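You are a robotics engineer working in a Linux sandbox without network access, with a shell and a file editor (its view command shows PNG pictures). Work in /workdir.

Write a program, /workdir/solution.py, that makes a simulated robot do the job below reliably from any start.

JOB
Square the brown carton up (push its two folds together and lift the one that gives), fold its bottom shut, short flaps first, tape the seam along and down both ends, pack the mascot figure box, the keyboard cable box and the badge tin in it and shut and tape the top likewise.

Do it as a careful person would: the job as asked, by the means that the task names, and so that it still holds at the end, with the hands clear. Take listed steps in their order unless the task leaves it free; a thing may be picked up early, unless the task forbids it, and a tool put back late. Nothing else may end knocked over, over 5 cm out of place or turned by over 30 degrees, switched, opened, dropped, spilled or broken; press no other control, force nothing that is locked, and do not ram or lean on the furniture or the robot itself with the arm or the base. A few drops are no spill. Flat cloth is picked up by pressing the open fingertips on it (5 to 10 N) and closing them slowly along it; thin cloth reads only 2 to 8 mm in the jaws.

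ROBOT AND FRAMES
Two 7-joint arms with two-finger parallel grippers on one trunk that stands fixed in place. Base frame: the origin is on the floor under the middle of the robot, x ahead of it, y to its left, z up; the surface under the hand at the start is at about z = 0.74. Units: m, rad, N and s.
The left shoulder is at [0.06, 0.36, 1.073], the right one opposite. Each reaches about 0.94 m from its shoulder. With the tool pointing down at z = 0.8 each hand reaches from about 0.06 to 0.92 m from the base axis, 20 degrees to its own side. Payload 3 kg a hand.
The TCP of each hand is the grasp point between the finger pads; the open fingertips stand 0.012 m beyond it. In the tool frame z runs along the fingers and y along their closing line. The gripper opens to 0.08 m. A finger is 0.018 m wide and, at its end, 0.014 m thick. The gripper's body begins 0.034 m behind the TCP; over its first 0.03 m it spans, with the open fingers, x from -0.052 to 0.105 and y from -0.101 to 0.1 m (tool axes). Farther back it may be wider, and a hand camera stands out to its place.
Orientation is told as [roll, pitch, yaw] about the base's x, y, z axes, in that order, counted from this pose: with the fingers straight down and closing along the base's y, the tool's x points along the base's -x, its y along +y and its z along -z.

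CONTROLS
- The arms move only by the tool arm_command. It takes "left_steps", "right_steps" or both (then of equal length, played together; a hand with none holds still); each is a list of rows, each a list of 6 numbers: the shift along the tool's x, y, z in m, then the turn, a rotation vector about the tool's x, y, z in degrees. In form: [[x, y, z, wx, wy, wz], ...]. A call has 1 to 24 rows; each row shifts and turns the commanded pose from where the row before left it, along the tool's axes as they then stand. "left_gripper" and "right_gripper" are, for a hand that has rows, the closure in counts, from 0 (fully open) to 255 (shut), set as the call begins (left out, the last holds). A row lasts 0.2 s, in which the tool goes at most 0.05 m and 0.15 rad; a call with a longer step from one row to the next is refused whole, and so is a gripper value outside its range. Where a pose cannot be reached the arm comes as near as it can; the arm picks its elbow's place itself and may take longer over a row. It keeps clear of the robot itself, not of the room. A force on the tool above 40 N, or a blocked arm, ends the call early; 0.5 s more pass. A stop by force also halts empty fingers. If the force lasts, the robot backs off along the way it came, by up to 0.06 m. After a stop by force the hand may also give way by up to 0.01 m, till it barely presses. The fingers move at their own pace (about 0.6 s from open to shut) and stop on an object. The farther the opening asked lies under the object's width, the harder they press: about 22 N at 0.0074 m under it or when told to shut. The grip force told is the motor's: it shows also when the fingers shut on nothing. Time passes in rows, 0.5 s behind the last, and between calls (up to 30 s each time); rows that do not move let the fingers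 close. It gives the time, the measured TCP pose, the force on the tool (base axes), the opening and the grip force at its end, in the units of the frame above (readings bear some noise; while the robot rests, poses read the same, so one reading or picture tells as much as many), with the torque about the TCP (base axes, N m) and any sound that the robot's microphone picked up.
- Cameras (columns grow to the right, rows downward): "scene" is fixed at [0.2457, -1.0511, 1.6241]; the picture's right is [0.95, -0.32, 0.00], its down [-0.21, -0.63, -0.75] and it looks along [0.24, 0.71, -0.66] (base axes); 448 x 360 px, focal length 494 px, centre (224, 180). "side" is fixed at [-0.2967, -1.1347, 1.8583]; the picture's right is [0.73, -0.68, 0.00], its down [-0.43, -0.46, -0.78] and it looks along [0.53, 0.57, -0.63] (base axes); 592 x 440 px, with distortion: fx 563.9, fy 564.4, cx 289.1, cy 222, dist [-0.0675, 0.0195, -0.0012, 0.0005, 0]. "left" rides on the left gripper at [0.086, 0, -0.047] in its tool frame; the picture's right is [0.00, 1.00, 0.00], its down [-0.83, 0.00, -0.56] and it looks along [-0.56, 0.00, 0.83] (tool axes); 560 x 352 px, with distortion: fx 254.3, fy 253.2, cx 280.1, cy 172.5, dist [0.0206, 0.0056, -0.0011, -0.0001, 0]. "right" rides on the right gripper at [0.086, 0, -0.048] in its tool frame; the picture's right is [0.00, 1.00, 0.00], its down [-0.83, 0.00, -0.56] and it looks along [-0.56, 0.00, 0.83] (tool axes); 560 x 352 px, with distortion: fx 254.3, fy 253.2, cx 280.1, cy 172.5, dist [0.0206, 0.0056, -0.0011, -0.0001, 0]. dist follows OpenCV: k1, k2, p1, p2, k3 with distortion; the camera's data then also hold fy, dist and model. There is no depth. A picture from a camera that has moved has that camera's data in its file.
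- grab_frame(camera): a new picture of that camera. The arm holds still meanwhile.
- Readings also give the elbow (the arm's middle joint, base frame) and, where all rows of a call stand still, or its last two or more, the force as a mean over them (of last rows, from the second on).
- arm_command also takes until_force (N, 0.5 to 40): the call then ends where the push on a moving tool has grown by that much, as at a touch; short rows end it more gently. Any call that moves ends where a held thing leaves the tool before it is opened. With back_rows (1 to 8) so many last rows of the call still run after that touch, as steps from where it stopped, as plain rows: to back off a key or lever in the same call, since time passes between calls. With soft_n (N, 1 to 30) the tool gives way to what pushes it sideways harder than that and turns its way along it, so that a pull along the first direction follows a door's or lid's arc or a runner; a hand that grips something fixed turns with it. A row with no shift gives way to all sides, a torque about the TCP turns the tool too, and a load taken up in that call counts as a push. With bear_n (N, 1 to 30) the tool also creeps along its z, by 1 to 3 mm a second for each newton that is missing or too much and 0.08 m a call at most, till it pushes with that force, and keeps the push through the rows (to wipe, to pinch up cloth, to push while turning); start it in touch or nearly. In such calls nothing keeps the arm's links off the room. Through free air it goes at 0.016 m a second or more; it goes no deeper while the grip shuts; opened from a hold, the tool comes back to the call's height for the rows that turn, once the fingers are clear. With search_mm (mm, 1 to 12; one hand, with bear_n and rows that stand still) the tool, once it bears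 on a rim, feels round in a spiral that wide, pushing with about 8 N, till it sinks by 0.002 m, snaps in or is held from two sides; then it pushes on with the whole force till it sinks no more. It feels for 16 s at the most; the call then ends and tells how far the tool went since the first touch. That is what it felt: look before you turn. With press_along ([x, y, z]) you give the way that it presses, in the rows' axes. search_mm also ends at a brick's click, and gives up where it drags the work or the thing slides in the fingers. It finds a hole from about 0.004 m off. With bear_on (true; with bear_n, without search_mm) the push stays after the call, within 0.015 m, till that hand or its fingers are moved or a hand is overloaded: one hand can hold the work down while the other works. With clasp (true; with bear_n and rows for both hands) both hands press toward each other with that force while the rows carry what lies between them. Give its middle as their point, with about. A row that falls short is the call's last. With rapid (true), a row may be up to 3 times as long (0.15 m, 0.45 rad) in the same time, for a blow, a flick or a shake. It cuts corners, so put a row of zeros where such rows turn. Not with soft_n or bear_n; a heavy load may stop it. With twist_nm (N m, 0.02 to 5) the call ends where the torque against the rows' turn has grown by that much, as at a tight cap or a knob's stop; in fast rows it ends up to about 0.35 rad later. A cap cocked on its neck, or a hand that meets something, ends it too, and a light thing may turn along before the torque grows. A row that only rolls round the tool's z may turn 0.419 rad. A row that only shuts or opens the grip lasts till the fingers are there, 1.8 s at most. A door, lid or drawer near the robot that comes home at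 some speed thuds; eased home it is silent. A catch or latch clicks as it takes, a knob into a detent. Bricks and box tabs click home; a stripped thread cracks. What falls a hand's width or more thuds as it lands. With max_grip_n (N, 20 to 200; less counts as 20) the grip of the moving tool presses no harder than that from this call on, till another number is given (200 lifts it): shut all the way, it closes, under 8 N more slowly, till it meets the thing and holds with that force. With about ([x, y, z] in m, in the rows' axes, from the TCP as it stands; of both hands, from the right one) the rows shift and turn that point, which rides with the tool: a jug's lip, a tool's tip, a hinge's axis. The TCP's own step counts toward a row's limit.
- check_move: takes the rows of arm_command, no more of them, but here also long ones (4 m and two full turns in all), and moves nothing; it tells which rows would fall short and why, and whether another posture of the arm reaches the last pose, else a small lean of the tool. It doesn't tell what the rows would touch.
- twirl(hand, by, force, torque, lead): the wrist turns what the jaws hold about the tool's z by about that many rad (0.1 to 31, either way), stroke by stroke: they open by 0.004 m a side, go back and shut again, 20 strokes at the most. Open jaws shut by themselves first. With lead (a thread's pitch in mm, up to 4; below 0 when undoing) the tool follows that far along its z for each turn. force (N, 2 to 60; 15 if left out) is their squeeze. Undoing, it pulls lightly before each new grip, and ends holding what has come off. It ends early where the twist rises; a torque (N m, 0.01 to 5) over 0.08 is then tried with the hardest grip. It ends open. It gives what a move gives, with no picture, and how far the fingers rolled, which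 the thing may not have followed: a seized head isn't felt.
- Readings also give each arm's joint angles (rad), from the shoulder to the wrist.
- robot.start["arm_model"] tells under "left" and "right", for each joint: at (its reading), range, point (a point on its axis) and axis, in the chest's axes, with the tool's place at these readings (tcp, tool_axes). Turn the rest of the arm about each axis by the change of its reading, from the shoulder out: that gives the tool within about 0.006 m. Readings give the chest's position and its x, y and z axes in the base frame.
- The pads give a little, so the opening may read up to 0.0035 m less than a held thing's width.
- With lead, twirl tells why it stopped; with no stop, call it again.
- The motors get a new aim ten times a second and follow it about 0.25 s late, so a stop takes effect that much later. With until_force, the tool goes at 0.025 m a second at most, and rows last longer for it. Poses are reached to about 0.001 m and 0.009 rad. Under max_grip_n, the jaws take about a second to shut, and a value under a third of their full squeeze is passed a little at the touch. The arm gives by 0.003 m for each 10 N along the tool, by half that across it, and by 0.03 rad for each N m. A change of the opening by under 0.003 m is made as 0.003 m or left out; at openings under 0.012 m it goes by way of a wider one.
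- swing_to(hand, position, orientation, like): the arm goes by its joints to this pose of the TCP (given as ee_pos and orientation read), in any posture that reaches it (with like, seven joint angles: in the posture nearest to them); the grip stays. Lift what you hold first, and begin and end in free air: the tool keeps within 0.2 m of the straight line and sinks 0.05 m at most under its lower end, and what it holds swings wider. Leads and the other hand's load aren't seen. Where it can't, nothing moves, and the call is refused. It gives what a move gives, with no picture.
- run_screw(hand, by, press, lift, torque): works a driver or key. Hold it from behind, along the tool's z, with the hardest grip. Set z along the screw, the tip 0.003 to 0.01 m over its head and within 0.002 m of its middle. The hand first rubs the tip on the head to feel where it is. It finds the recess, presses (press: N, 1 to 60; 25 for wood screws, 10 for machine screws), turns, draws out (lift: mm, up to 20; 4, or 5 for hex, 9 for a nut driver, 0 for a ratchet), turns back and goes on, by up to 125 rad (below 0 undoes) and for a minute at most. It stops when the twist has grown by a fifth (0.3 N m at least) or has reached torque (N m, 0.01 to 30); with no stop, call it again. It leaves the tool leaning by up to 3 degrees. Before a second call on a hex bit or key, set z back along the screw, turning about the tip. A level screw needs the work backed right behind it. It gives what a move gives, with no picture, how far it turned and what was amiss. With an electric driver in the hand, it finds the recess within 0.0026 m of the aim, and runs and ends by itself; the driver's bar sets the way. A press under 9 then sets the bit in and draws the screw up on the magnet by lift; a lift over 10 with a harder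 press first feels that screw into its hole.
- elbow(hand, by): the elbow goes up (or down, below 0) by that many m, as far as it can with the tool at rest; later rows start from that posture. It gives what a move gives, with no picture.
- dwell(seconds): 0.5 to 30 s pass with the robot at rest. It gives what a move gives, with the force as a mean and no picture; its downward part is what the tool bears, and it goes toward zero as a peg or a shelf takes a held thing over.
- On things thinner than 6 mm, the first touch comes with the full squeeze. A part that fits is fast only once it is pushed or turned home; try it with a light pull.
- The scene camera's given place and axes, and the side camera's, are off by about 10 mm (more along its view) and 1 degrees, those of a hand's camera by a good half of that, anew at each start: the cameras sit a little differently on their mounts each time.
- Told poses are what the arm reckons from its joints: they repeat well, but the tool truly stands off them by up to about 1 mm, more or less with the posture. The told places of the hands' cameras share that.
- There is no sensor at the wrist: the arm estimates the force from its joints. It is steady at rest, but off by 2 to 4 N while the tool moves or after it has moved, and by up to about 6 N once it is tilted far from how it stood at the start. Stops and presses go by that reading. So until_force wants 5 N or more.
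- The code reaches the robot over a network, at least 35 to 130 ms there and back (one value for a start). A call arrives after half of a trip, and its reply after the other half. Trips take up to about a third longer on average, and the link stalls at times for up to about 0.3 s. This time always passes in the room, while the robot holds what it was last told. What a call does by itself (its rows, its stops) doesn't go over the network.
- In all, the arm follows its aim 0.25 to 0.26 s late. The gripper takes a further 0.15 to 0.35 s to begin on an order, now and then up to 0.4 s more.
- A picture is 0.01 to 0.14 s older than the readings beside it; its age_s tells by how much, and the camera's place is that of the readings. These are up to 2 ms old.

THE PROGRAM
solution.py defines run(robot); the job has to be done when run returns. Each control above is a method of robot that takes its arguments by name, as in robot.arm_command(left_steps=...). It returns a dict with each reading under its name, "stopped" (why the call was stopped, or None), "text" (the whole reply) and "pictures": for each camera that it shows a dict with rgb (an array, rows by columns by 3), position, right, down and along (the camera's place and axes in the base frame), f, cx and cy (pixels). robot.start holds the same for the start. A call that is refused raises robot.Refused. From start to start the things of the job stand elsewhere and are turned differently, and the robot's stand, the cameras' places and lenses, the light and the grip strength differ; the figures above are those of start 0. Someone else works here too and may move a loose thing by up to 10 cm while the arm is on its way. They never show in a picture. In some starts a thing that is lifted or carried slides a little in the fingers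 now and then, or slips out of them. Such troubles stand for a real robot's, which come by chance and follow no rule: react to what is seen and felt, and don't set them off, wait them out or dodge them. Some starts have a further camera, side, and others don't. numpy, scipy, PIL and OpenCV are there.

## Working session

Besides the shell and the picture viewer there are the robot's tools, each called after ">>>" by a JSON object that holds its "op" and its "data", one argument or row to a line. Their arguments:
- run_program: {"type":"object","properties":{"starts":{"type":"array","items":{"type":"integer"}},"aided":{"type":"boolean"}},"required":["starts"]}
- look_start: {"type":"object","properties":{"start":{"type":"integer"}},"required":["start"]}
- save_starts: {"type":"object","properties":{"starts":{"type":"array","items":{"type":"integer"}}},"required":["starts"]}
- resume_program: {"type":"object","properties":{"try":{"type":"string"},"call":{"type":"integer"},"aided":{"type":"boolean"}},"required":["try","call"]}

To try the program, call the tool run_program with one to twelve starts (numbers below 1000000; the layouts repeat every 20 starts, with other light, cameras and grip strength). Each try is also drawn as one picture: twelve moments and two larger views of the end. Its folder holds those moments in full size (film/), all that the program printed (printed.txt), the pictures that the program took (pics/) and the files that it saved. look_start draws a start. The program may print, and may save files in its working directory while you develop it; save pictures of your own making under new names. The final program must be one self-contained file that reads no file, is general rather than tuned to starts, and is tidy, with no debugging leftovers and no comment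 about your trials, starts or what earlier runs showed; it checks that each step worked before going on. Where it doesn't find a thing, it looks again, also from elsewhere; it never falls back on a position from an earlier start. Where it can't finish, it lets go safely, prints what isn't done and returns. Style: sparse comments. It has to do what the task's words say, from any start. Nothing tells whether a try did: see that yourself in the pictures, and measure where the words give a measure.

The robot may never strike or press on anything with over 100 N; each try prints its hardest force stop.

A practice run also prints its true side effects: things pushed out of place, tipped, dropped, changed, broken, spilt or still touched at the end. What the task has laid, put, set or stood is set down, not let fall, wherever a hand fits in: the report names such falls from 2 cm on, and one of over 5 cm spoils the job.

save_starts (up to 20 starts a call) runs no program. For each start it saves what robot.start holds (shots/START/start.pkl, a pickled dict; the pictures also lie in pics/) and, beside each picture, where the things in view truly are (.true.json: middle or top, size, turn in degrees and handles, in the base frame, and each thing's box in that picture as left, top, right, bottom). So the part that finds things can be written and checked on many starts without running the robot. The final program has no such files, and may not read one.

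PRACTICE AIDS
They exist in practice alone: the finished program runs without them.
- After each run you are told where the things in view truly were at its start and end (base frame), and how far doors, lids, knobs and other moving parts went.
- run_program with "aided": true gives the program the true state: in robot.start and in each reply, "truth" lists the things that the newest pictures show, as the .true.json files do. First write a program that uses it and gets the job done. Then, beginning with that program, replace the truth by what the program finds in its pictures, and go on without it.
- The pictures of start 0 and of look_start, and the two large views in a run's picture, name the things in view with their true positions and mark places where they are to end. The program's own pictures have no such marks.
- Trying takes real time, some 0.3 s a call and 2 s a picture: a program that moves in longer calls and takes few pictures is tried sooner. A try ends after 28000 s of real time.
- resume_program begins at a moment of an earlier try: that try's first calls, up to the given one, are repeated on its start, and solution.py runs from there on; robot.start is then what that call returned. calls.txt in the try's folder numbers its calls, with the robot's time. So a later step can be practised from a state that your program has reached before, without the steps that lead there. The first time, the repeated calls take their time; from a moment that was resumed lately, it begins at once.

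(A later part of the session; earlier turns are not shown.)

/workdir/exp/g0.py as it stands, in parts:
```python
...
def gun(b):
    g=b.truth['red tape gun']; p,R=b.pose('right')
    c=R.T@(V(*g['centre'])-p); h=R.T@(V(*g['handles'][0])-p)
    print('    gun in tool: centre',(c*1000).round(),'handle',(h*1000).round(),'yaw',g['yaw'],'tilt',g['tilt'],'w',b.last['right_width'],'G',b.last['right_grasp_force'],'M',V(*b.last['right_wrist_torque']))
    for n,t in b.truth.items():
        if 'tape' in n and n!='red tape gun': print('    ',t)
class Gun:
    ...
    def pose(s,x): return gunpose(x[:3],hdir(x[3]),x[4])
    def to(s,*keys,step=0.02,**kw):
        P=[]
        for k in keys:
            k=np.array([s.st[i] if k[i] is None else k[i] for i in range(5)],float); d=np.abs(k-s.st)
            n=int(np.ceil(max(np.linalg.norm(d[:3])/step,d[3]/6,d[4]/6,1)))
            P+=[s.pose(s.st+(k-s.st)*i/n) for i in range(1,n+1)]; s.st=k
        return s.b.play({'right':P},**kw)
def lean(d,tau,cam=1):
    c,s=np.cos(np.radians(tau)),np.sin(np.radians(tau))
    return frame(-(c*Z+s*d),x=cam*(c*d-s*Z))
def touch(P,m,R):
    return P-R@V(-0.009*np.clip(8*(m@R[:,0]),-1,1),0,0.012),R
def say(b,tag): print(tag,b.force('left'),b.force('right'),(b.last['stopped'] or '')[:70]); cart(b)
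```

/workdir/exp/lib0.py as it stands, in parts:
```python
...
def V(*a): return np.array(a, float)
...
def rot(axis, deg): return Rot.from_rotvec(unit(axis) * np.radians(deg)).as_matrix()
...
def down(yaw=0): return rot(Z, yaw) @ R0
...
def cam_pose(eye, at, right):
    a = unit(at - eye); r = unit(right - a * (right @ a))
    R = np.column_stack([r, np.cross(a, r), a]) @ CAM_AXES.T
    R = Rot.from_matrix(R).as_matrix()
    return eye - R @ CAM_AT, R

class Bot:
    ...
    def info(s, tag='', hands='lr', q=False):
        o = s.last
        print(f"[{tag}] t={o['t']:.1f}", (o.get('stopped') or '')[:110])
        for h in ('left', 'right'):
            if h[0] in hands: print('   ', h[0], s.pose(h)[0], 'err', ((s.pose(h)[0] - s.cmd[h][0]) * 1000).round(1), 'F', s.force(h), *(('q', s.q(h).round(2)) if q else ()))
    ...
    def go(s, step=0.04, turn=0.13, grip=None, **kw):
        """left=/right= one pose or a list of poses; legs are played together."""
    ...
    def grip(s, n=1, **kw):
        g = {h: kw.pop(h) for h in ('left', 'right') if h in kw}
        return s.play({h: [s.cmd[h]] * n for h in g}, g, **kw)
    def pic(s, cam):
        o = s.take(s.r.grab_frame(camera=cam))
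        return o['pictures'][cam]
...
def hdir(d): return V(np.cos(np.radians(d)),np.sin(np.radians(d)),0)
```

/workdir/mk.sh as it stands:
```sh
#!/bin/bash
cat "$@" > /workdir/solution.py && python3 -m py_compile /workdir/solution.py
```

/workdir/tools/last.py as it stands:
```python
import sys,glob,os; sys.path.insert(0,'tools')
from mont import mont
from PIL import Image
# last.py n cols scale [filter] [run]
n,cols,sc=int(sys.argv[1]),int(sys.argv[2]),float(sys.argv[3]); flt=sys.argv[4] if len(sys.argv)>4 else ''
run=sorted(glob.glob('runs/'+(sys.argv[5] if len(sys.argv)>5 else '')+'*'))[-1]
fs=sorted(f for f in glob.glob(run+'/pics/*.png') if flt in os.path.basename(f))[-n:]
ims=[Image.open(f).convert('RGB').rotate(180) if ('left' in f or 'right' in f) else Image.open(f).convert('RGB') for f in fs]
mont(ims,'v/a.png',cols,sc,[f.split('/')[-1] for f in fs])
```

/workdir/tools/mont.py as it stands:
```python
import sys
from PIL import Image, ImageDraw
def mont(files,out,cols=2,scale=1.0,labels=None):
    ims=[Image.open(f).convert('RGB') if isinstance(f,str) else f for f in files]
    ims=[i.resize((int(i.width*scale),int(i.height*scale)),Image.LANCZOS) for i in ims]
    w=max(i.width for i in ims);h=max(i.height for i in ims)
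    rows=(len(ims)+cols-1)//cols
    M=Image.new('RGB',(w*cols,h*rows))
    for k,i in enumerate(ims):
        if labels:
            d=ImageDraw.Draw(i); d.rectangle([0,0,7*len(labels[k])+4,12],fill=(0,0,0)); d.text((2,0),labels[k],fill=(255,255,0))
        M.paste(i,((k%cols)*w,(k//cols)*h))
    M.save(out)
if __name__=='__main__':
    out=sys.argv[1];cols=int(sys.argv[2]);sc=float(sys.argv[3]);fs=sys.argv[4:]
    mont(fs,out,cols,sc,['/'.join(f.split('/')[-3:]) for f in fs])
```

>>> {"op": "resume_program", "data": {
  "try": "024_start8",
  "call": 68,
  "aided": true
}}

```text
start 8: the program ran to its end; ended at 131 s after 22 calls; force stops 0; side effects: prize carton back bottom is still touched; prize carton front bottom is still touched; picture: runs/027_start8/film.png
truly, at the start (base frame, m): mascot figure box middle [0.667, 0.139, 0.767], turned -80.0 degrees; brown carton inside top [0.367, -0.13, 0.818], turned -76.0 degrees; keyboard cable box middle [0.573, 0.13, 0.762], turned -84.0 degrees; badge tin middle [0.478, 0.12, 0.761], turned -84.0 degrees; prize board middle [0.573, 0.13, 0.743], turned -84.0 degrees; brown carton back top flap middle [0.533, -0.243, 0.751], turned to 0.0 degrees (shut 90.0, open 0.0); brown carton back wall middle [0.447, -0.264, 0.751], turned to 178.0 degrees (shut 90.0, open 0.0); brown carton left top flap middle [0.485, -0.069, 0.748], turned to 0.0 degrees (shut 90.0, open 0.0); purple lead middle [0.605, 0.345, 0.743]; brown carton front top flap middle [0.496, -0.097, 0.742], turned to 0.0 degrees (shut 90.0, open 0.0); brown carton back bottom flap middle [0.361, -0.286, 0.751], turned to 0.0 degrees (shut 90.0, open 0.0); brown carton right bottom flap middle [0.372, -0.314, 0.744],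 turned to -0.0 degrees (shut 90.0, open 0.0); brown carton left wall middle [0.403, -0.09, 0.748], turned to 2.0 degrees (shut 90.0, open 0.0); blue lead middle [0.684, 0.345, 0.743]; red tape gun middle [0.513, -0.494, 0.769], turned 0.0 degrees; carton leaflet middle [0.805, -0.258, 0.873], turned -87.0 degrees
truly, at the end (base frame, m): brown carton middle [0.345, -0.122, 0.866], turned -110.0 degrees; mascot figure box middle [0.667, 0.139, 0.767], turned -80.0 degrees; brown carton inside top [0.417, -0.148, 0.911], turned -110.0 degrees; keyboard cable box middle [0.573, 0.13, 0.762], turned -84.0 degrees; badge tin middle [0.478, 0.12, 0.761], turned -84.0 degrees; brown carton right bottom flap middle [0.394, -0.214, 0.913], turned to 89.7 degrees (shut 90.0, open 0.0); brown carton front bottom flap middle [0.381, -0.135, 0.917], turned to 90.0 degrees (shut 90.0, open 0.0); brown carton back bottom flap middle [0.453, -0.164, 0.917], turned to 89.6 degrees (shut 90.0, open 0.0); brown carton right wall middle [0.38, -0.25, 0.866], turned to 88.9 degrees (shut 90.0, open 0.0); brown carton left bottom flap middle [0.44, -0.085, 0.913], turned to 89.7 degrees (shut 90.0, open 0.0); brown carton back wall middle [0.489, -0.177, 0.866], turned to 91.1 degrees (shut 90.0, open 0.0); brown carton left wall middle [0.453, -0.049, 0.866], turned to 88.9 degrees (shut 90.0, open 0.0); brown carton right top flap middle [0.38, -0.25, 0.781], turned to -0.0 degrees (shut 90.0, open 0.0); brown carton front top flap middle [0.346, -0.122, 0.778], turned to 1.0 degrees (shut 90.0, open 0.0); brown carton back top flap middle [0.485, -0.176, 0.778], turned to 6.0 degrees (shut 90.0, open 0.0); brown carton left top flap middle [0.453, -0.049, 0.781], turned to 0.0 degrees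 (shut 90.0, open 0.0)
truly, parts that move: brown carton back top flap turns from 90 (shut) to 0 (open) degrees: 0 at the start, 0 to 6.1 on the way, 6 at the end; brown carton back wall turns from 90 (shut) to 0 (open) degrees: 178 at the start, 90.5 to 178 on the way, 91.1 at the end; brown carton left top flap turns from 90 (shut) to 0 (open) degrees: 0 at the start, 0 to 0 on the way, 0 at the end; brown carton front top flap turns from 90 (shut) to 0 (open) degrees: 0 at the start, 0 to 2.3 on the way, 1 at the end; brown carton back bottom flap turns from 90 (shut) to 0 (open) degrees: 0 at the start, 0 to 89.9 on the way, 89.6 at the end; brown carton right bottom flap turns from 90 (shut) to 0 (open) degrees: -0 at the start, -0 to 131.1 on the way, 89.7 at the end; brown carton left wall turns from 90 (shut) to 0 (open) degrees: 2 at the start, 2 to 89.5 on the way, 88.9 at the end; brown carton right wall turns from 90 (shut) to 0 (open) degrees: 89.5 at the start, 88.9 to 89.5 on the way, 88.9 at the end
  r [ 0.4434 -0.1642  0.974 ] err [ 0.2 -0.3 -1. ] F [ 0.5  1.3 -1.5] q [ 0.26 -0.21  0.21  2.58  0.06  0.77 -2.29]
held [-2.4  0.4 -0.3] [-0.3  1.1  3.1] 
    C [0.348, -0.114, 0.866] -114.0 90 backB=0 backT=0 backW=91 frontB=0 frontT=0 leftB=95 leftT=0 leftW=89 rightB=96 rightT=-0 rightW=89
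0.003 38.4
36 [-2.5  1.5 -1.3] [1.4 0.4 2.1] 
    C [0.348, -0.114, 0.867] -114.0 90 backB=0 backT=0 backW=91 frontB=35 frontT=0 leftB=96 leftT=0 leftW=89 rightB=97 rightT=-0 rightW=89
0.003 [-0.5, -0.03, 0.2]
right up [-1.8  0.2 -1.6] [ 1.   2.1 -1. ] 
    C [0.349, -0.114, 0.867] -114.0 90 backB=0 backT=0 backW=91 frontB=35 frontT=0 leftB=86 leftT=0 leftW=89 rightB=84 rightT=-0 rightW=89
66 [-1.   2.   2.5] [ 0.2  0.3 -0.6] 
    C [0.348, -0.114, 0.866] -114.0 90 backB=0 backT=0 backW=91 frontB=66 frontT=1 leftB=88 leftT=0 leftW=89 rightB=88 rightT=-0 rightW=89
[q] t=109.3 
    l [ 0.4363 -0.0551  0.9428] err [-0.2  0.8  0.6] F [-1.   2.   2.5] q [-0.68  1.38  1.31  2.09  0.13  0.9  -0.71]
    r [ 0.4433 -0.1636  1.0541] err [ 0.1  0.3 -0.9] F [ 0.2  0.3 -0.6] q [ 0.28 -0.34  0.18  2.47  0.07  1.   -2.3 ]
free [-1.8  1.6 -1.9] [-0.2  0.1  0.5] 
    C [0.348, -0.114, 0.866] -114.0 90 backB=0 backT=0 backW=91 frontB=30 frontT=1 leftB=86 leftT=0 leftW=89 rightB=83 rightT=-0 rightW=89
[q] t=119.2 
    l [ 0.3316 -0.1494  1.0004] err [-0.5  1.1  1.6] F [-1.8 -1.7 -0.6] q [-0.77 -0.3   1.95  2.24 -0.8   0.67 -1.28]
    r [ 0.5254 -0.197   0.9852] err [ 0.3  0.1 -0.2] F [2.2 2.1 1.2] q [ 0.15  0.28  0.04  1.92  0.37  1.54 -2.66]
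near [-1.3 -1.8  9.2] [2.6 1.6 1.8] 
    C [0.347, -0.114, 0.866] -114.0 90 backB=0 backT=1 backW=90 frontB=90 frontT=2 leftB=90 leftT=0 leftW=90 rightB=90 rightT=-0 rightW=90
far [ 0.9 -5.4  8.1] [-5.2  3.7 12.6] 
    C [0.344, -0.113, 0.866] -114.0 90 backB=85 backT=3 backW=91 frontB=90 frontT=2 leftB=90 leftT=0 leftW=89 rightB=90 rightT=-0 rightW=89
both [-3.1 -0.7  7.1] [3.6 1.3 4.5] 
    C [0.345, -0.122, 0.866] -110.0 90 backB=90 backT=6 backW=91 frontB=90 frontT=1 leftB=90 leftT=0 leftW=89 rightB=90 rightT=-0 rightW=89
alone [-3.  -0.4  8.1] [-0.5  2.1 -0.6] 
    C [0.345, -0.122, 0.866] -110.0 90 backB=90 backT=6 backW=91 frontB=90 frontT=1 leftB=90 leftT=0 leftW=89 rightB=90 rightT=-0 rightW=89
[q] t=131.0 
    l [ 0.4005 -0.1795  0.9336] err [-0.1  1.5  3.8] F [-3.  -0.4  8.1] q [-1.14 -0.6   2.18  2.09 -0.6   0.45 -1.4 ]
    r [ 0.5075 -0.1896  1.0119] err [-0.4 -0.1 -0.1] F [-0.5  2.1 -0.6] q [ 0.14  0.2   0.06  1.97  0.38  1.57 -2.63]
```

```bash
cd /workdir
python3 tools/last.py 6 3 1.0 _s; tail -1 runs/027_start8/calls.txt; cat exp/e7.py
```

```text
90 131.3 s grab_frame
def run(robot):
    b = Bot(robot)
    g=b.truth['red tape gun']; u=hdir(g['yaw']); v=np.cross(Z,u)
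    p=V(*g['centre'])-0.045*u-0.016*v; p[2]=0.767; R=down(g['yaw'])
    b.go(right=[(p+0.1*Z,R),(p,R)],grip={'right':90}); b.info('at','r')
    b.grip(right=255,n=3); b.info('shut','r'); gun(b)
    b.go(right=(p+0.03*Z,R),step=0.005); b.take(robot.dwell(seconds=1)); b.info('lift','r'); gun(b)
    b.go(right=(p+0.15*Z,R),step=0.02); b.take(robot.dwell(seconds=2)); b.info('lift2','r'); b.pic('side'); gun(b)
    t=-Y
    b.go(right=gunpose(V(0.43,-0.21,0.82),t,0),step=0.03,turn=0.1); b.take(robot.dwell(seconds=1)); b.info('use','r',q=True); b.pic('side'); b.pic('scene'); gun(b)
    b.go(left=cam_pose(V(0.45,0.06,0.86),V(0.43,-0.21,0.82),X)); b.pic('left'); b.info('look','l')
```

View /workdir/v/a.png

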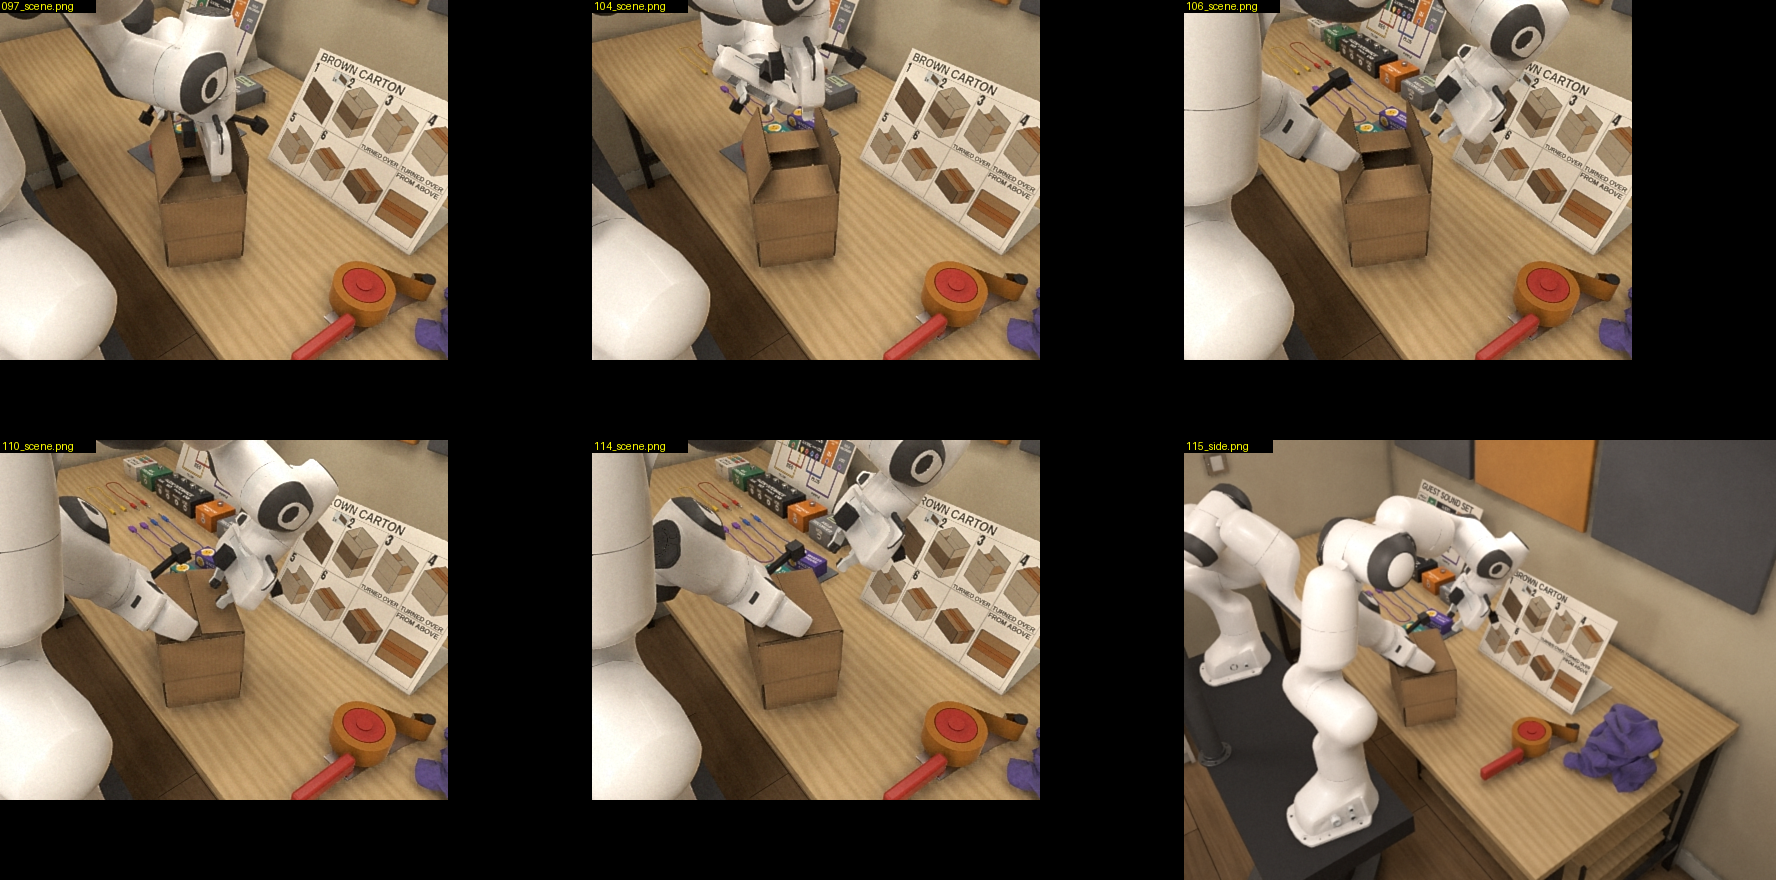

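```bash
cd /workdir; cat > exp/e18.py <<'E'
def run(robot):
    b = Bot(robot)
    C=V(0.4165,-0.1495,0.919); psi=250; e=hdir(psi); n=np.cross(Z,e)
    g=b.truth.get('red tape gun',{'yaw':0,'centre':[0.513,-0.494,0.769]}); u=hdir(g['yaw']); v=np.cross(Z,u)
    p=V(*g['centre'])-0.045*u-0.016*v; p[2]=0.767; R=down(g['yaw'])
    b.go(right=[(V(.5,-.36,1.04),down(120)),(V(.48,-.48,1.0),down(30)),(p+0.1*Z,R),(p,R)],grip={'right':90})
    b.grip(right=255,n=3); b.go(right=(p+0.03*Z,R),step=0.01)
    at=lambda s,h,y=0:C+s*e+h*Z+y*n
    G=Gun(b,at(.16,.04,.09),psi,0)
    b.go(right=[(p+0.25*Z,R),G.pose(G.st)],step=0.03,turn=0.1); b.info('use',q=True); b.pic('side')
    G.to([*at(-.15,.04,.09),None,0],[*at(-.15,0,0),None,-10],[*at(-.135,-.05),None,-20],step=.03); b.info('ready',q=True); b.pic('side'); b.pic('scene')
    G.to([*at(-.1185,-.05),None,None],step=.003); say(b,'wall'); b.pic('right')
    G.to([*at(-.1185,-.002),None,None],step=.008); say(b,'up'); b.pic('right'); gun(b)
    G.to(*[[*at(-.1085-.010*np.cos(x),-.002+.011*np.sin(x)),None,None] for x in (.4,.8,1.2,1.57)],[*at(-.07,.009),None,-10],step=.006); say(b,'top'); b.pic('right'); b.pic('scene'); b.pic('side'); gun(b)
E
./mk.sh exp/lib0.py exp/g0.py exp/e18.py
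```

```text
(no output)
```

>>> {"op": "resume_program", "data": {
  "try": "027_start8",
  "call": 90,
  "aided": true
}}

```text
start 8: the program ran to its end; ended at 160 s after 18 calls; force stops 0; side effects: prize carton back bottom is still touched; prize carton front bottom is still touched; prize tape gun is still touched; picture: runs/028_start8/film.png
truly, at the start (base frame, m): mascot figure box middle [0.667, 0.139, 0.767], turned -80.0 degrees; brown carton inside top [0.367, -0.13, 0.818], turned -76.0 degrees; keyboard cable box middle [0.573, 0.13, 0.762], turned -84.0 degrees; badge tin middle [0.478, 0.12, 0.761], turned -84.0 degrees; prize board middle [0.573, 0.13, 0.743], turned -84.0 degrees; brown carton back top flap middle [0.533, -0.243, 0.751], turned to 0.0 degrees (shut 90.0, open 0.0); brown carton back wall middle [0.447, -0.264, 0.751], turned to 178.0 degrees (shut 90.0, open 0.0); brown carton left top flap middle [0.485, -0.069, 0.748], turned to 0.0 degrees (shut 90.0, open 0.0); purple lead middle [0.605, 0.345, 0.743]; brown carton front top flap middle [0.496, -0.097, 0.742], turned to 0.0 degrees (shut 90.0, open 0.0); brown carton back bottom flap middle [0.361, -0.286, 0.751], turned to 0.0 degrees (shut 90.0, open 0.0); brown carton right bottom flap middle [0.372, -0.314, 0.744], turned to -0.0 degrees (shut 90.0, open 0.0); brown carton left wall middle [0.403, -0.09, 0.748], turned to 2.0 degrees (shut 90.0, open 0.0); blue lead middle [0.684, 0.345, 0.743]; red tape gun middle [0.513, -0.494, 0.769], turned 0.0 degrees; carton leaflet middle [0.805, -0.258, 0.873], turned -87.0 degrees
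truly, at the end (base frame, m): brown carton middle [0.345, -0.122, 0.866], turned -110.0 degrees; mascot figure box middle [0.667, 0.139, 0.767], turned -80.0 degrees; keyboard cable box middle [0.573, 0.13, 0.762], turned -84.0 degrees; badge tin middle [0.478, 0.12, 0.761], turned -84.0 degrees; brown carton right bottom flap middle [0.394, -0.215, 0.913], turned to 90.0 degrees (shut 90.0, open 0.0); brown carton front bottom flap middle [0.381, -0.135, 0.917], turned to 90.3 degrees (shut 90.0, open 0.0); brown carton back bottom flap middle [0.453, -0.164, 0.917], turned to 90.3 degrees (shut 90.0, open 0.0); red tape gun middle [0.467, -0.013, 1.06], turned -110.0 degrees; brown carton right wall middle [0.381, -0.25, 0.866], turned to 88.9 degrees (shut 90.0, open 0.0); brown carton left bottom flap middle [0.44, -0.085, 0.913], turned to 90.0 degrees (shut 90.0, open 0.0); brown carton back wall middle [0.489, -0.177, 0.866], turned to 91.1 degrees (shut 90.0, open 0.0); brown carton left wall middle [0.453, -0.049, 0.866], turned to 88.9 degrees (shut 90.0, open 0.0); brown carton right top flap middle [0.38, -0.25, 0.781], turned to -0.0 degrees (shut 90.0, open 0.0); brown carton front top flap middle [0.346, -0.122, 0.778], turned to 0.9 degrees (shut 90.0, open 0.0); brown carton back top flap middle [0.485, -0.176, 0.778], turned to 5.9 degrees (shut 90.0, open 0.0); brown carton left top flap middle [0.453, -0.049, 0.781], turned to 0.0 degrees (shut 90.0, open 0.0)
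truly, parts that move: brown carton back top flap turns from 90 (shut) to 0 (open) degrees: 0 at the start, 0 to 6.4 on the way, 5.9 at the end; brown carton back wall turns from 90 (shut) to 0 (open) degrees: 178 at the start, 90.5 to 178 on the way, 91.1 at the end; brown carton left top flap turns from 90 (shut) to 0 (open) degrees: 0 at the start, 0 to 0 on the way, 0 at the end; brown carton front top flap turns from 90 (shut) to 0 (open) degrees: 0 at the start, 0 to 2.3 on the way, 0.9 at the end; brown carton back bottom flap turns from 90 (shut) to 0 (open) degrees: 0 at the start, 0 to 90.3 on the way, 90.3 at the end; brown carton right bottom flap turns from 90 (shut) to 0 (open) degrees: -0 at the start, -0 to 131.1 on the way, 90 at the end; brown carton left wall turns from 90 (shut) to 0 (open) degrees: 2 at the start, 2 to 89.5 on the way, 88.9 at the end; brown carton right wall turns from 90 (shut) to 0 (open) degrees: 89.5 at the start, 88.9 to 89.5 on the way, 88.9 at the end
[use] t=148.0 
    l [ 0.4011 -0.1799  0.9335] err [ 0.5 -0.4 -0.2] F [-1.5 -1.4  7.7] q [-1.14 -0.6   2.18  2.09 -0.6   0.45 -1.4 ]
    r [ 0.4596 -0.2996  1.1458] err [2.  0.  0.3] F [ 0.6  0.9 -2.7] q [-0.2   0.42  0.14  1.64  0.52  2.57  0.52]
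[ready] t=152.2 
    l [ 0.401  -0.1799  0.9335] err [ 0.4 -0.4 -0.2] F [-2.4 -2.2  6.9] q [-1.14 -0.6   2.18  2.09 -0.6   0.45 -1.4 ]
    r [0.4938 0.0673 1.0327] err [-1.3  0.9 -0.3] F [ 2.3  1.8 -3.7] q [0.29 0.91 0.26 1.2  0.97 2.13 1.29]
wall [-1.8 -0.9  7.3] [ 0.5  5.4 -2.5] 
    C [0.345, -0.122, 0.866] -110.0 90 backB=90 backT=6 backW=91 frontB=90 frontT=1 leftB=90 leftT=0 leftW=89 rightB=90 rightT=-0 rightW=89
up [-1.8 -1.2  7.2] [ 0.9  0.1 -3.7] 
    C [0.345, -0.122, 0.866] -110.0 90 backB=90 backT=6 backW=91 frontB=90 frontT=1 leftB=90 leftT=0 leftW=89 rightB=90 rightT=-0 rightW=89
    gun in tool: centre [-43.  18.  -2.] handle [50.  1. -2.] yaw -111.0 tilt 90 w 0.0218 G 38.1 M [-0.58 -0.02 -0.11]
top [-2.8 -1.   8. ] [ 0.   6.3 -0.7] 
    C [0.345, -0.122, 0.866] -110.0 90 backB=90 backT=6 backW=91 frontB=90 frontT=1 leftB=90 leftT=0 leftW=89 rightB=90 rightT=-0 rightW=89
    gun in tool: centre [-43.  18.  -1.] handle [50.  1. -1.] yaw -110.0 tilt 90 w 0.0218 G 38.0 M [-0.87  0.03  0.39]
```

```bash
cd /workdir; python3 tools/last.py 7 3 1.0; tail -12 runs/028_start8/calls.txt
```

```text
97 148.1 s grab_frame
98 152.2 s arm_command
99 152.3 s grab_frame
100 152.5 s grab_frame
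101 154.3 s arm_command
102 154.4 s grab_frame
103 156.5 s arm_command
104 156.6 s grab_frame
105 159.5 s arm_command
106 159.6 s grab_frame
107 159.8 s grab_frame
108 159.9 s grab_frame
```

View /workdir/v/a.png

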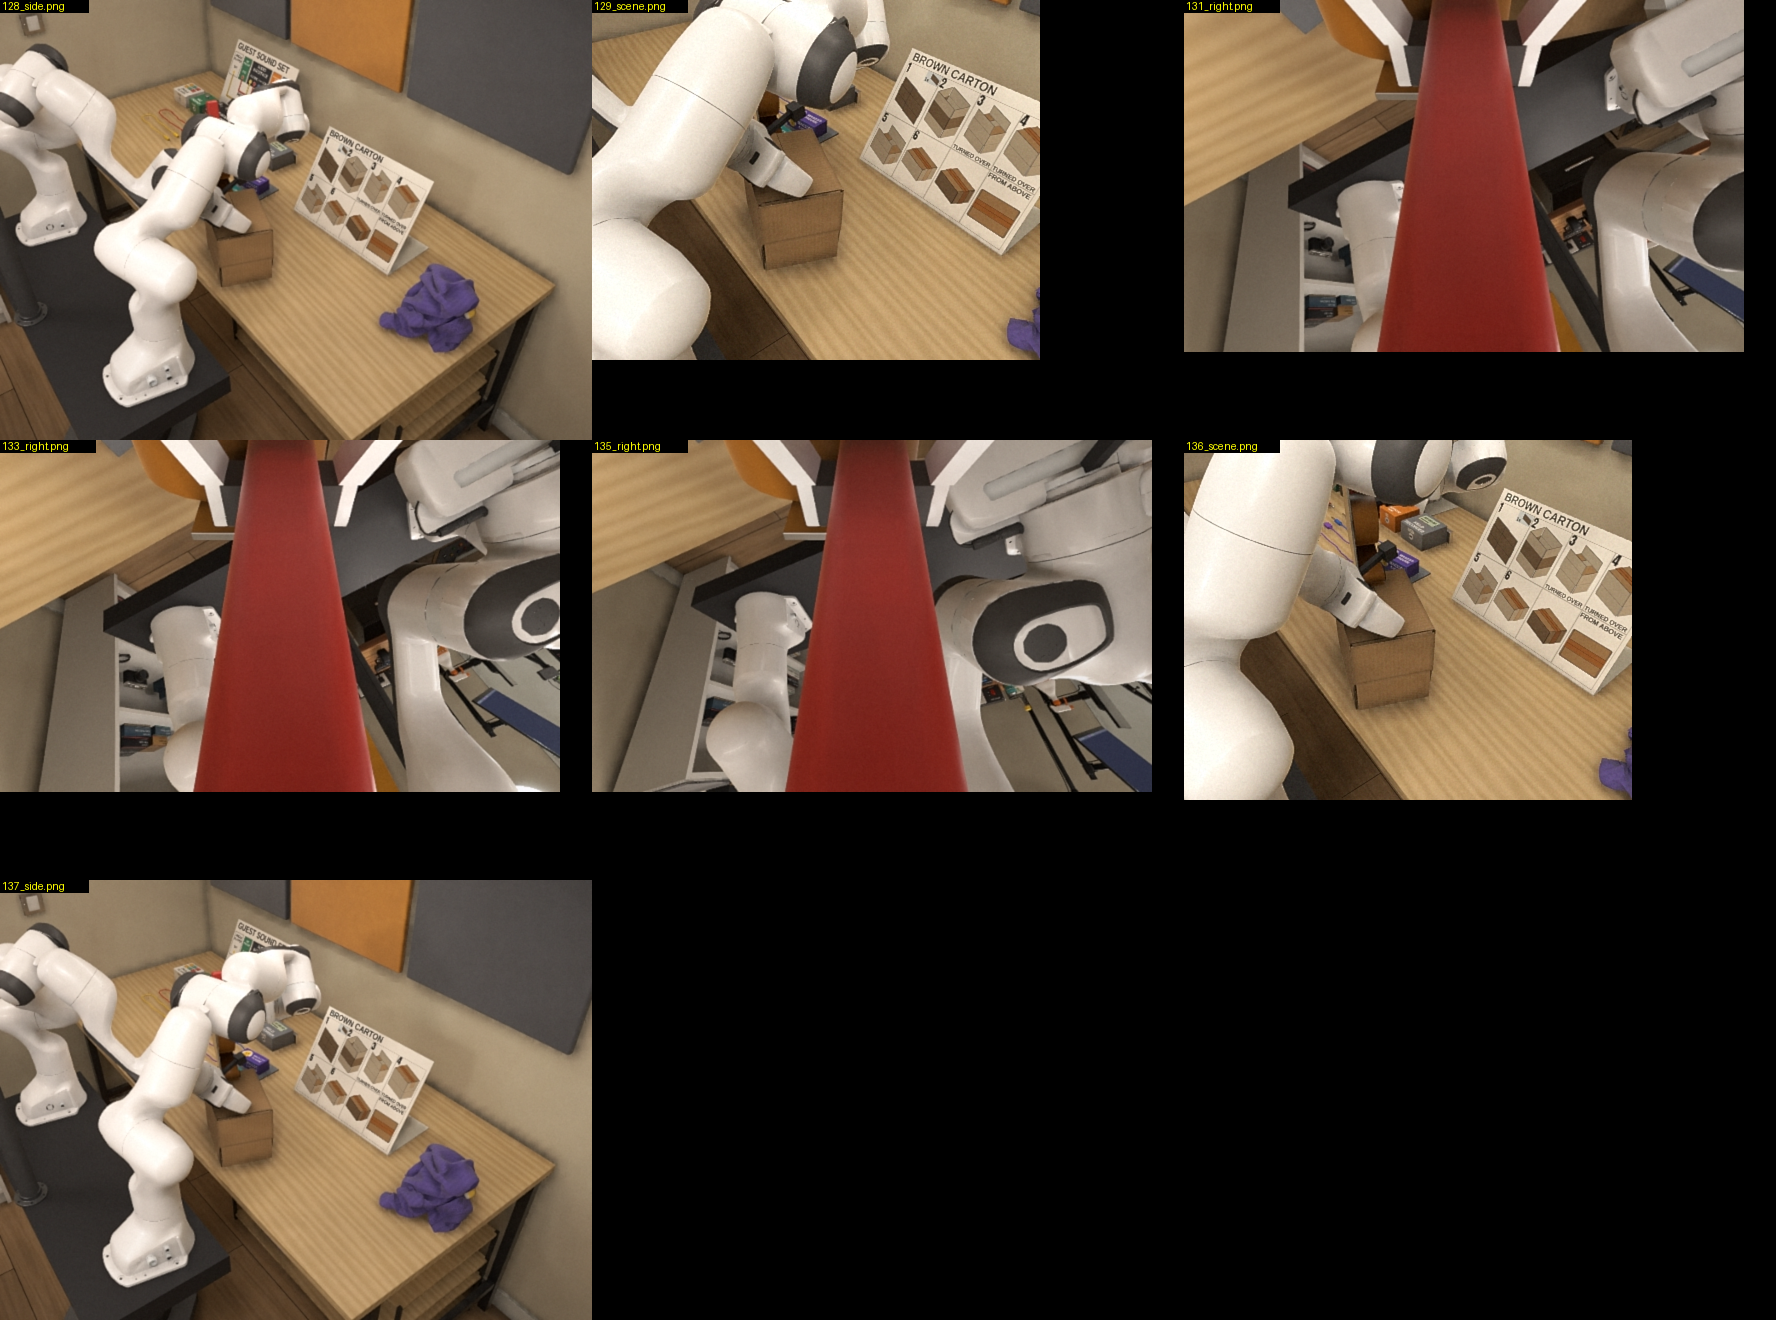

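```bash
cd /workdir; cat > exp/e19.py <<'E'
def run(robot):
    b = Bot(robot)
    C=V(0.4165,-0.1495,0.919); psi=250; e=hdir(psi); n=np.cross(Z,e)
    at=lambda s,h,y=0:C+s*e+h*Z+y*n
    G=Gun(b,at(-.07,.009),psi,-10); b.cmd['right']=G.pose(G.st)
    G.to([*at(-.07,.007),None,None]); say(b,'press')
    p=b.cmd['left'][0]
    b.go(left=[(p+.015*Z,None),(p+.03*Z-.13*n-.03*e,None)]); say(b,'left off')
    b.go(left=cam_pose(at(-.15,.07,-.17),at(-.09,-.01),e)); b.info('look'); b.pic('left')
    G.to([*at(.04,.007),None,15],step=.01); say(b,'mid'); b.pic('left'); b.pic('scene'); b.pic('side'); gun(b)
E
./mk.sh exp/lib0.py exp/g0.py exp/e19.py
```

```text
(no output)
```

>>> {"op": "resume_program", "data": {
  "try": "028_start8",
  "call": 108,
  "aided": true
}}

```text
start 8: the program ran to its end; ended at 169 s after 8 calls; force stops 0; side effects: prize tape gun is still touched; picture: runs/029_start8/film.png
truly, at the start (base frame, m): mascot figure box middle [0.667, 0.139, 0.767], turned -80.0 degrees; brown carton inside top [0.367, -0.13, 0.818], turned -76.0 degrees; keyboard cable box middle [0.573, 0.13, 0.762], turned -84.0 degrees; badge tin middle [0.478, 0.12, 0.761], turned -84.0 degrees; prize board middle [0.573, 0.13, 0.743], turned -84.0 degrees; brown carton back top flap middle [0.533, -0.243, 0.751], turned to 0.0 degrees (shut 90.0, open 0.0); brown carton back wall middle [0.447, -0.264, 0.751], turned to 178.0 degrees (shut 90.0, open 0.0); brown carton left top flap middle [0.485, -0.069, 0.748], turned to 0.0 degrees (shut 90.0, open 0.0); purple lead middle [0.605, 0.345, 0.743]; brown carton front top flap middle [0.496, -0.097, 0.742], turned to 0.0 degrees (shut 90.0, open 0.0); brown carton back bottom flap middle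 [0.361, -0.286, 0.751], turned to 0.0 degrees (shut 90.0, open 0.0); brown carton right bottom flap middle [0.372, -0.314, 0.744], turned to -0.0 degrees (shut 90.0, open 0.0); brown carton left wall middle [0.403, -0.09, 0.748], turned to 2.0 degrees (shut 90.0, open 0.0); blue lead middle [0.684, 0.345, 0.743]; red tape gun middle [0.513, -0.494, 0.769], turned 0.0 degrees; carton leaflet middle [0.805, -0.258, 0.873], turned -87.0 degrees
truly, at the end (base frame, m): brown carton middle [0.344, -0.122, 0.866], turned -110.0 degrees; mascot figure box middle [0.667, 0.139, 0.767], turned -80.0 degrees; brown carton inside top [0.417, -0.148, 0.911], turned -110.0 degrees; keyboard cable box middle [0.573, 0.13, 0.762], turned -84.0 degrees; badge tin middle [0.478, 0.12, 0.761], turned -84.0 degrees; red tape gun middle [0.41, -0.175, 1.08], turned 71.0 degrees; brown carton left wall middle [0.453, -0.049, 0.866], turned to 88.9 degrees (shut 90.0, open 0.0); brown carton left bottom flap middle [0.439, -0.085, 0.913], turned to 90.0 degrees (shut 90.0, open 0.0); brown carton front bottom flap middle [0.38, -0.135, 0.917], turned to 90.3 degrees (shut 90.0, open 0.0); brown carton left top flap middle [0.453, -0.049, 0.781], turned to 0.0 degrees (shut 90.0, open 0.0); brown carton front top flap middle [0.345, -0.122, 0.778], turned to 1.4 degrees (shut 90.0, open 0.0); brown carton back bottom flap middle [0.452, -0.164, 0.917], turned to 90.3 degrees (shut 90.0, open 0.0); brown carton right bottom flap middle [0.393, -0.214, 0.913], turned to 90.0 degrees (shut 90.0, open 0.0); brown carton back wall middle [0.488, -0.177, 0.866], turned to 91.1 degrees (shut 90.0, open 0.0); brown carton right wall middle [0.38, -0.25, 0.866], turned to 88.9 degrees (shut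 90.0, open 0.0); brown carton right top flap middle [0.379, -0.25, 0.781], turned to -0.0 degrees (shut 90.0, open 0.0)
truly, parts that move: brown carton back top flap turns from 90 (shut) to 0 (open) degrees: 0 at the start, 0 to 0 on the way, 0 at the end; brown carton back wall turns from 90 (shut) to 0 (open) degrees: 178 at the start, 91.1 to 178 on the way, 91.1 at the end; brown carton left top flap turns from 90 (shut) to 0 (open) degrees: 0 at the start, 0 to 0 on the way, 0 at the end; brown carton front top flap turns from 90 (shut) to 0 (open) degrees: 0 at the start, 0 to 1.4 on the way, 1.4 at the end; brown carton back bottom flap turns from 90 (shut) to 0 (open) degrees: 0 at the start, 0 to 90.3 on the way, 90.3 at the end; brown carton right bottom flap turns from 90 (shut) to 0 (open) degrees: -0 at the start, -0 to 90 on the way, 90 at the end; brown carton left wall turns from 90 (shut) to 0 (open) degrees: 2 at the start, 2 to 88.9 on the way, 88.9 at the end; brown carton front bottom flap turns from 90 (shut) to 0 (open) degrees: 90 at the start, 90 to 90.3 on the way, 90.3 at the end
press [-2.5 -1.9  7.5] [1.3 5.3 5.3] 
    C [0.345, -0.122, 0.866] -110.0 90 backB=90 backW=91 frontB=90 frontT=1 leftB=90 leftW=89 rightB=90 rightT=-0 rightW=89
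left off [-1.4 -2.8  0.6] [-0.4  3.6  4.4] 
    C [0.345, -0.122, 0.866] -110.0 90 backB=90 backW=91 frontB=90 frontT=1 leftB=90 leftW=89 rightB=90 rightT=-0 rightW=89
[look] t=164.9 
    l [0.3512 0.0055 0.9105] err [-1.   0.4 -2.8] F [-1.5 -2.3 -0.1]
    r [ 0.4624 -0.0214  1.1054] err [-0.2  1.4  1.5] F [0.5 1.6 6. ]
mid [-1.8 -1.5 -0.1] [2.  5.  9.4] 
    C [0.344, -0.122, 0.866] -110.0 90 backB=90 backW=91 frontB=90 frontT=1 leftB=90 leftT=0 leftW=89 rightB=90 rightT=-0 rightW=89
    gun in tool: centre [-43.  17.  -2.] handle [50. -0. -3.] yaw 71.0 tilt 90 w 0.0218 G 38.3 M [-0.26 -0.26  0.32]
```

```bash
cd /workdir; python3 tools/last.py 4 2 1.4
```

```text
(no output)
```

View /workdir/v/a.png

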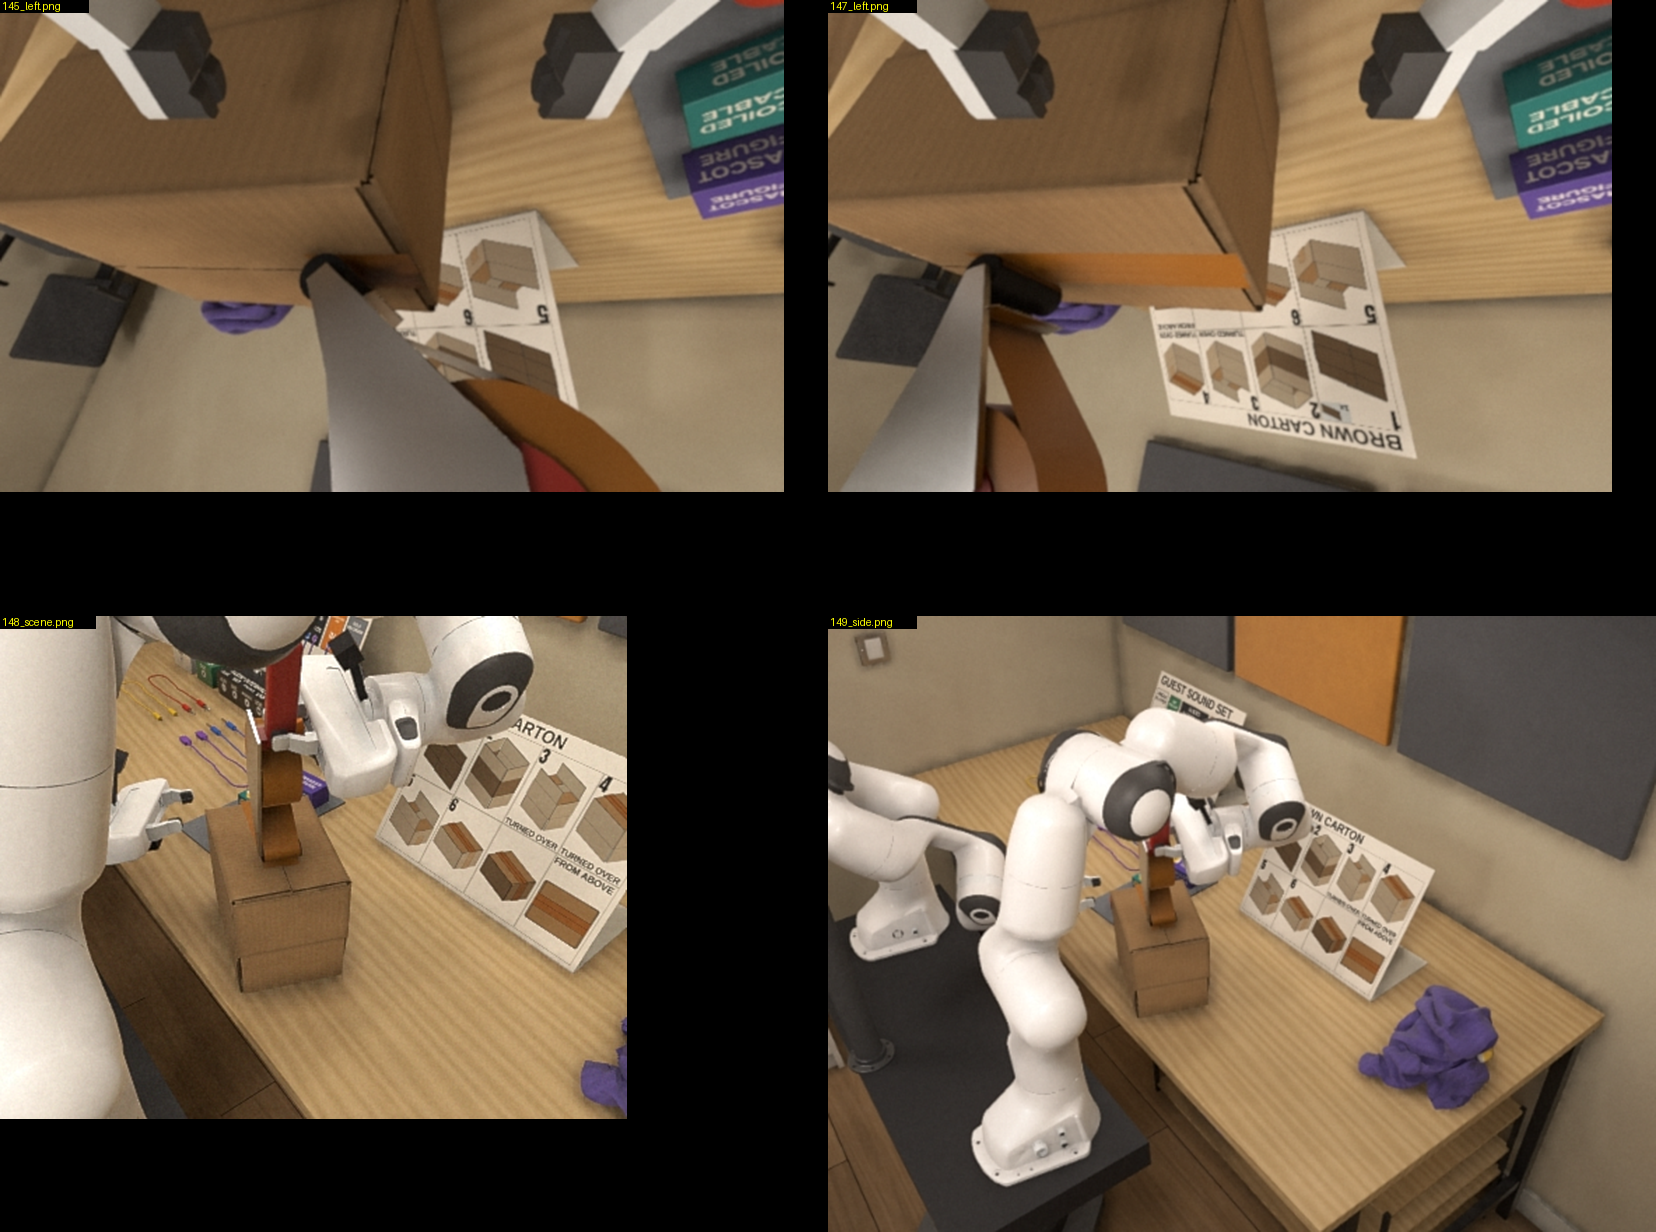

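```bash
cd /workdir
tail -1 runs/029_start8/calls.txt
cat > exp/e20.py <<'E'
def run(robot):
    b = Bot(robot)
    C=V(0.416,-0.1495,0.919); psi=250; e=hdir(psi); n=np.cross(Z,e)
    at=lambda s,h,y=0:C+s*e+h*Z+y*n
    G=Gun(b,at(.04,.007),psi,15); b.cmd['right']=G.pose(G.st)
    G.to([*at(.095,.008),None,50],step=.01); say(b,'edge')
    RD=lean(rot(Z,-15)@-n,45,-1); both=lambda h:touch(at(-.02,h),Z,RD)
    b.go(left=[(b.cmd['left'][0]+.1*Z,None),both(.05),both(.004)]); b.go(left=both(-.006),step=.003); say(b,'hold'); b.pic('scene')
    G.to(*[[*at(.1085+.008*np.sin(x),-.002+.010*np.cos(x)),None,60] for x in (0,.4,.8,1.2,1.57)],step=.006); say(b,'corner'); b.pic('scene')
    G.to([*at(.1165,-.055),None,60],step=.006); say(b,'down'); b.pic('scene'); gun(b)
    G.to([*at(.1175,-.055),None,40]); say(b,'40'); print(b.last['text'][-200:]); b.pic('scene')
    G.to([*at(.122,-.055),None,28]); say(b,'28'); print(b.last['text'][-200:]); b.pic('scene')
    G.to([*at(.15,-.055),None,28],step=.006); say(b,'off'); print(b.last['text'][-200:]); b.pic('scene')
    G.to([*at(.2,-.0,.05),None,28],step=.01); say(b,'away'); b.pic('scene'); gun(b)
E
./mk.sh exp/lib0.py exp/g0.py exp/e20.py
```

```text
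116 168.6 s grab_frame
```

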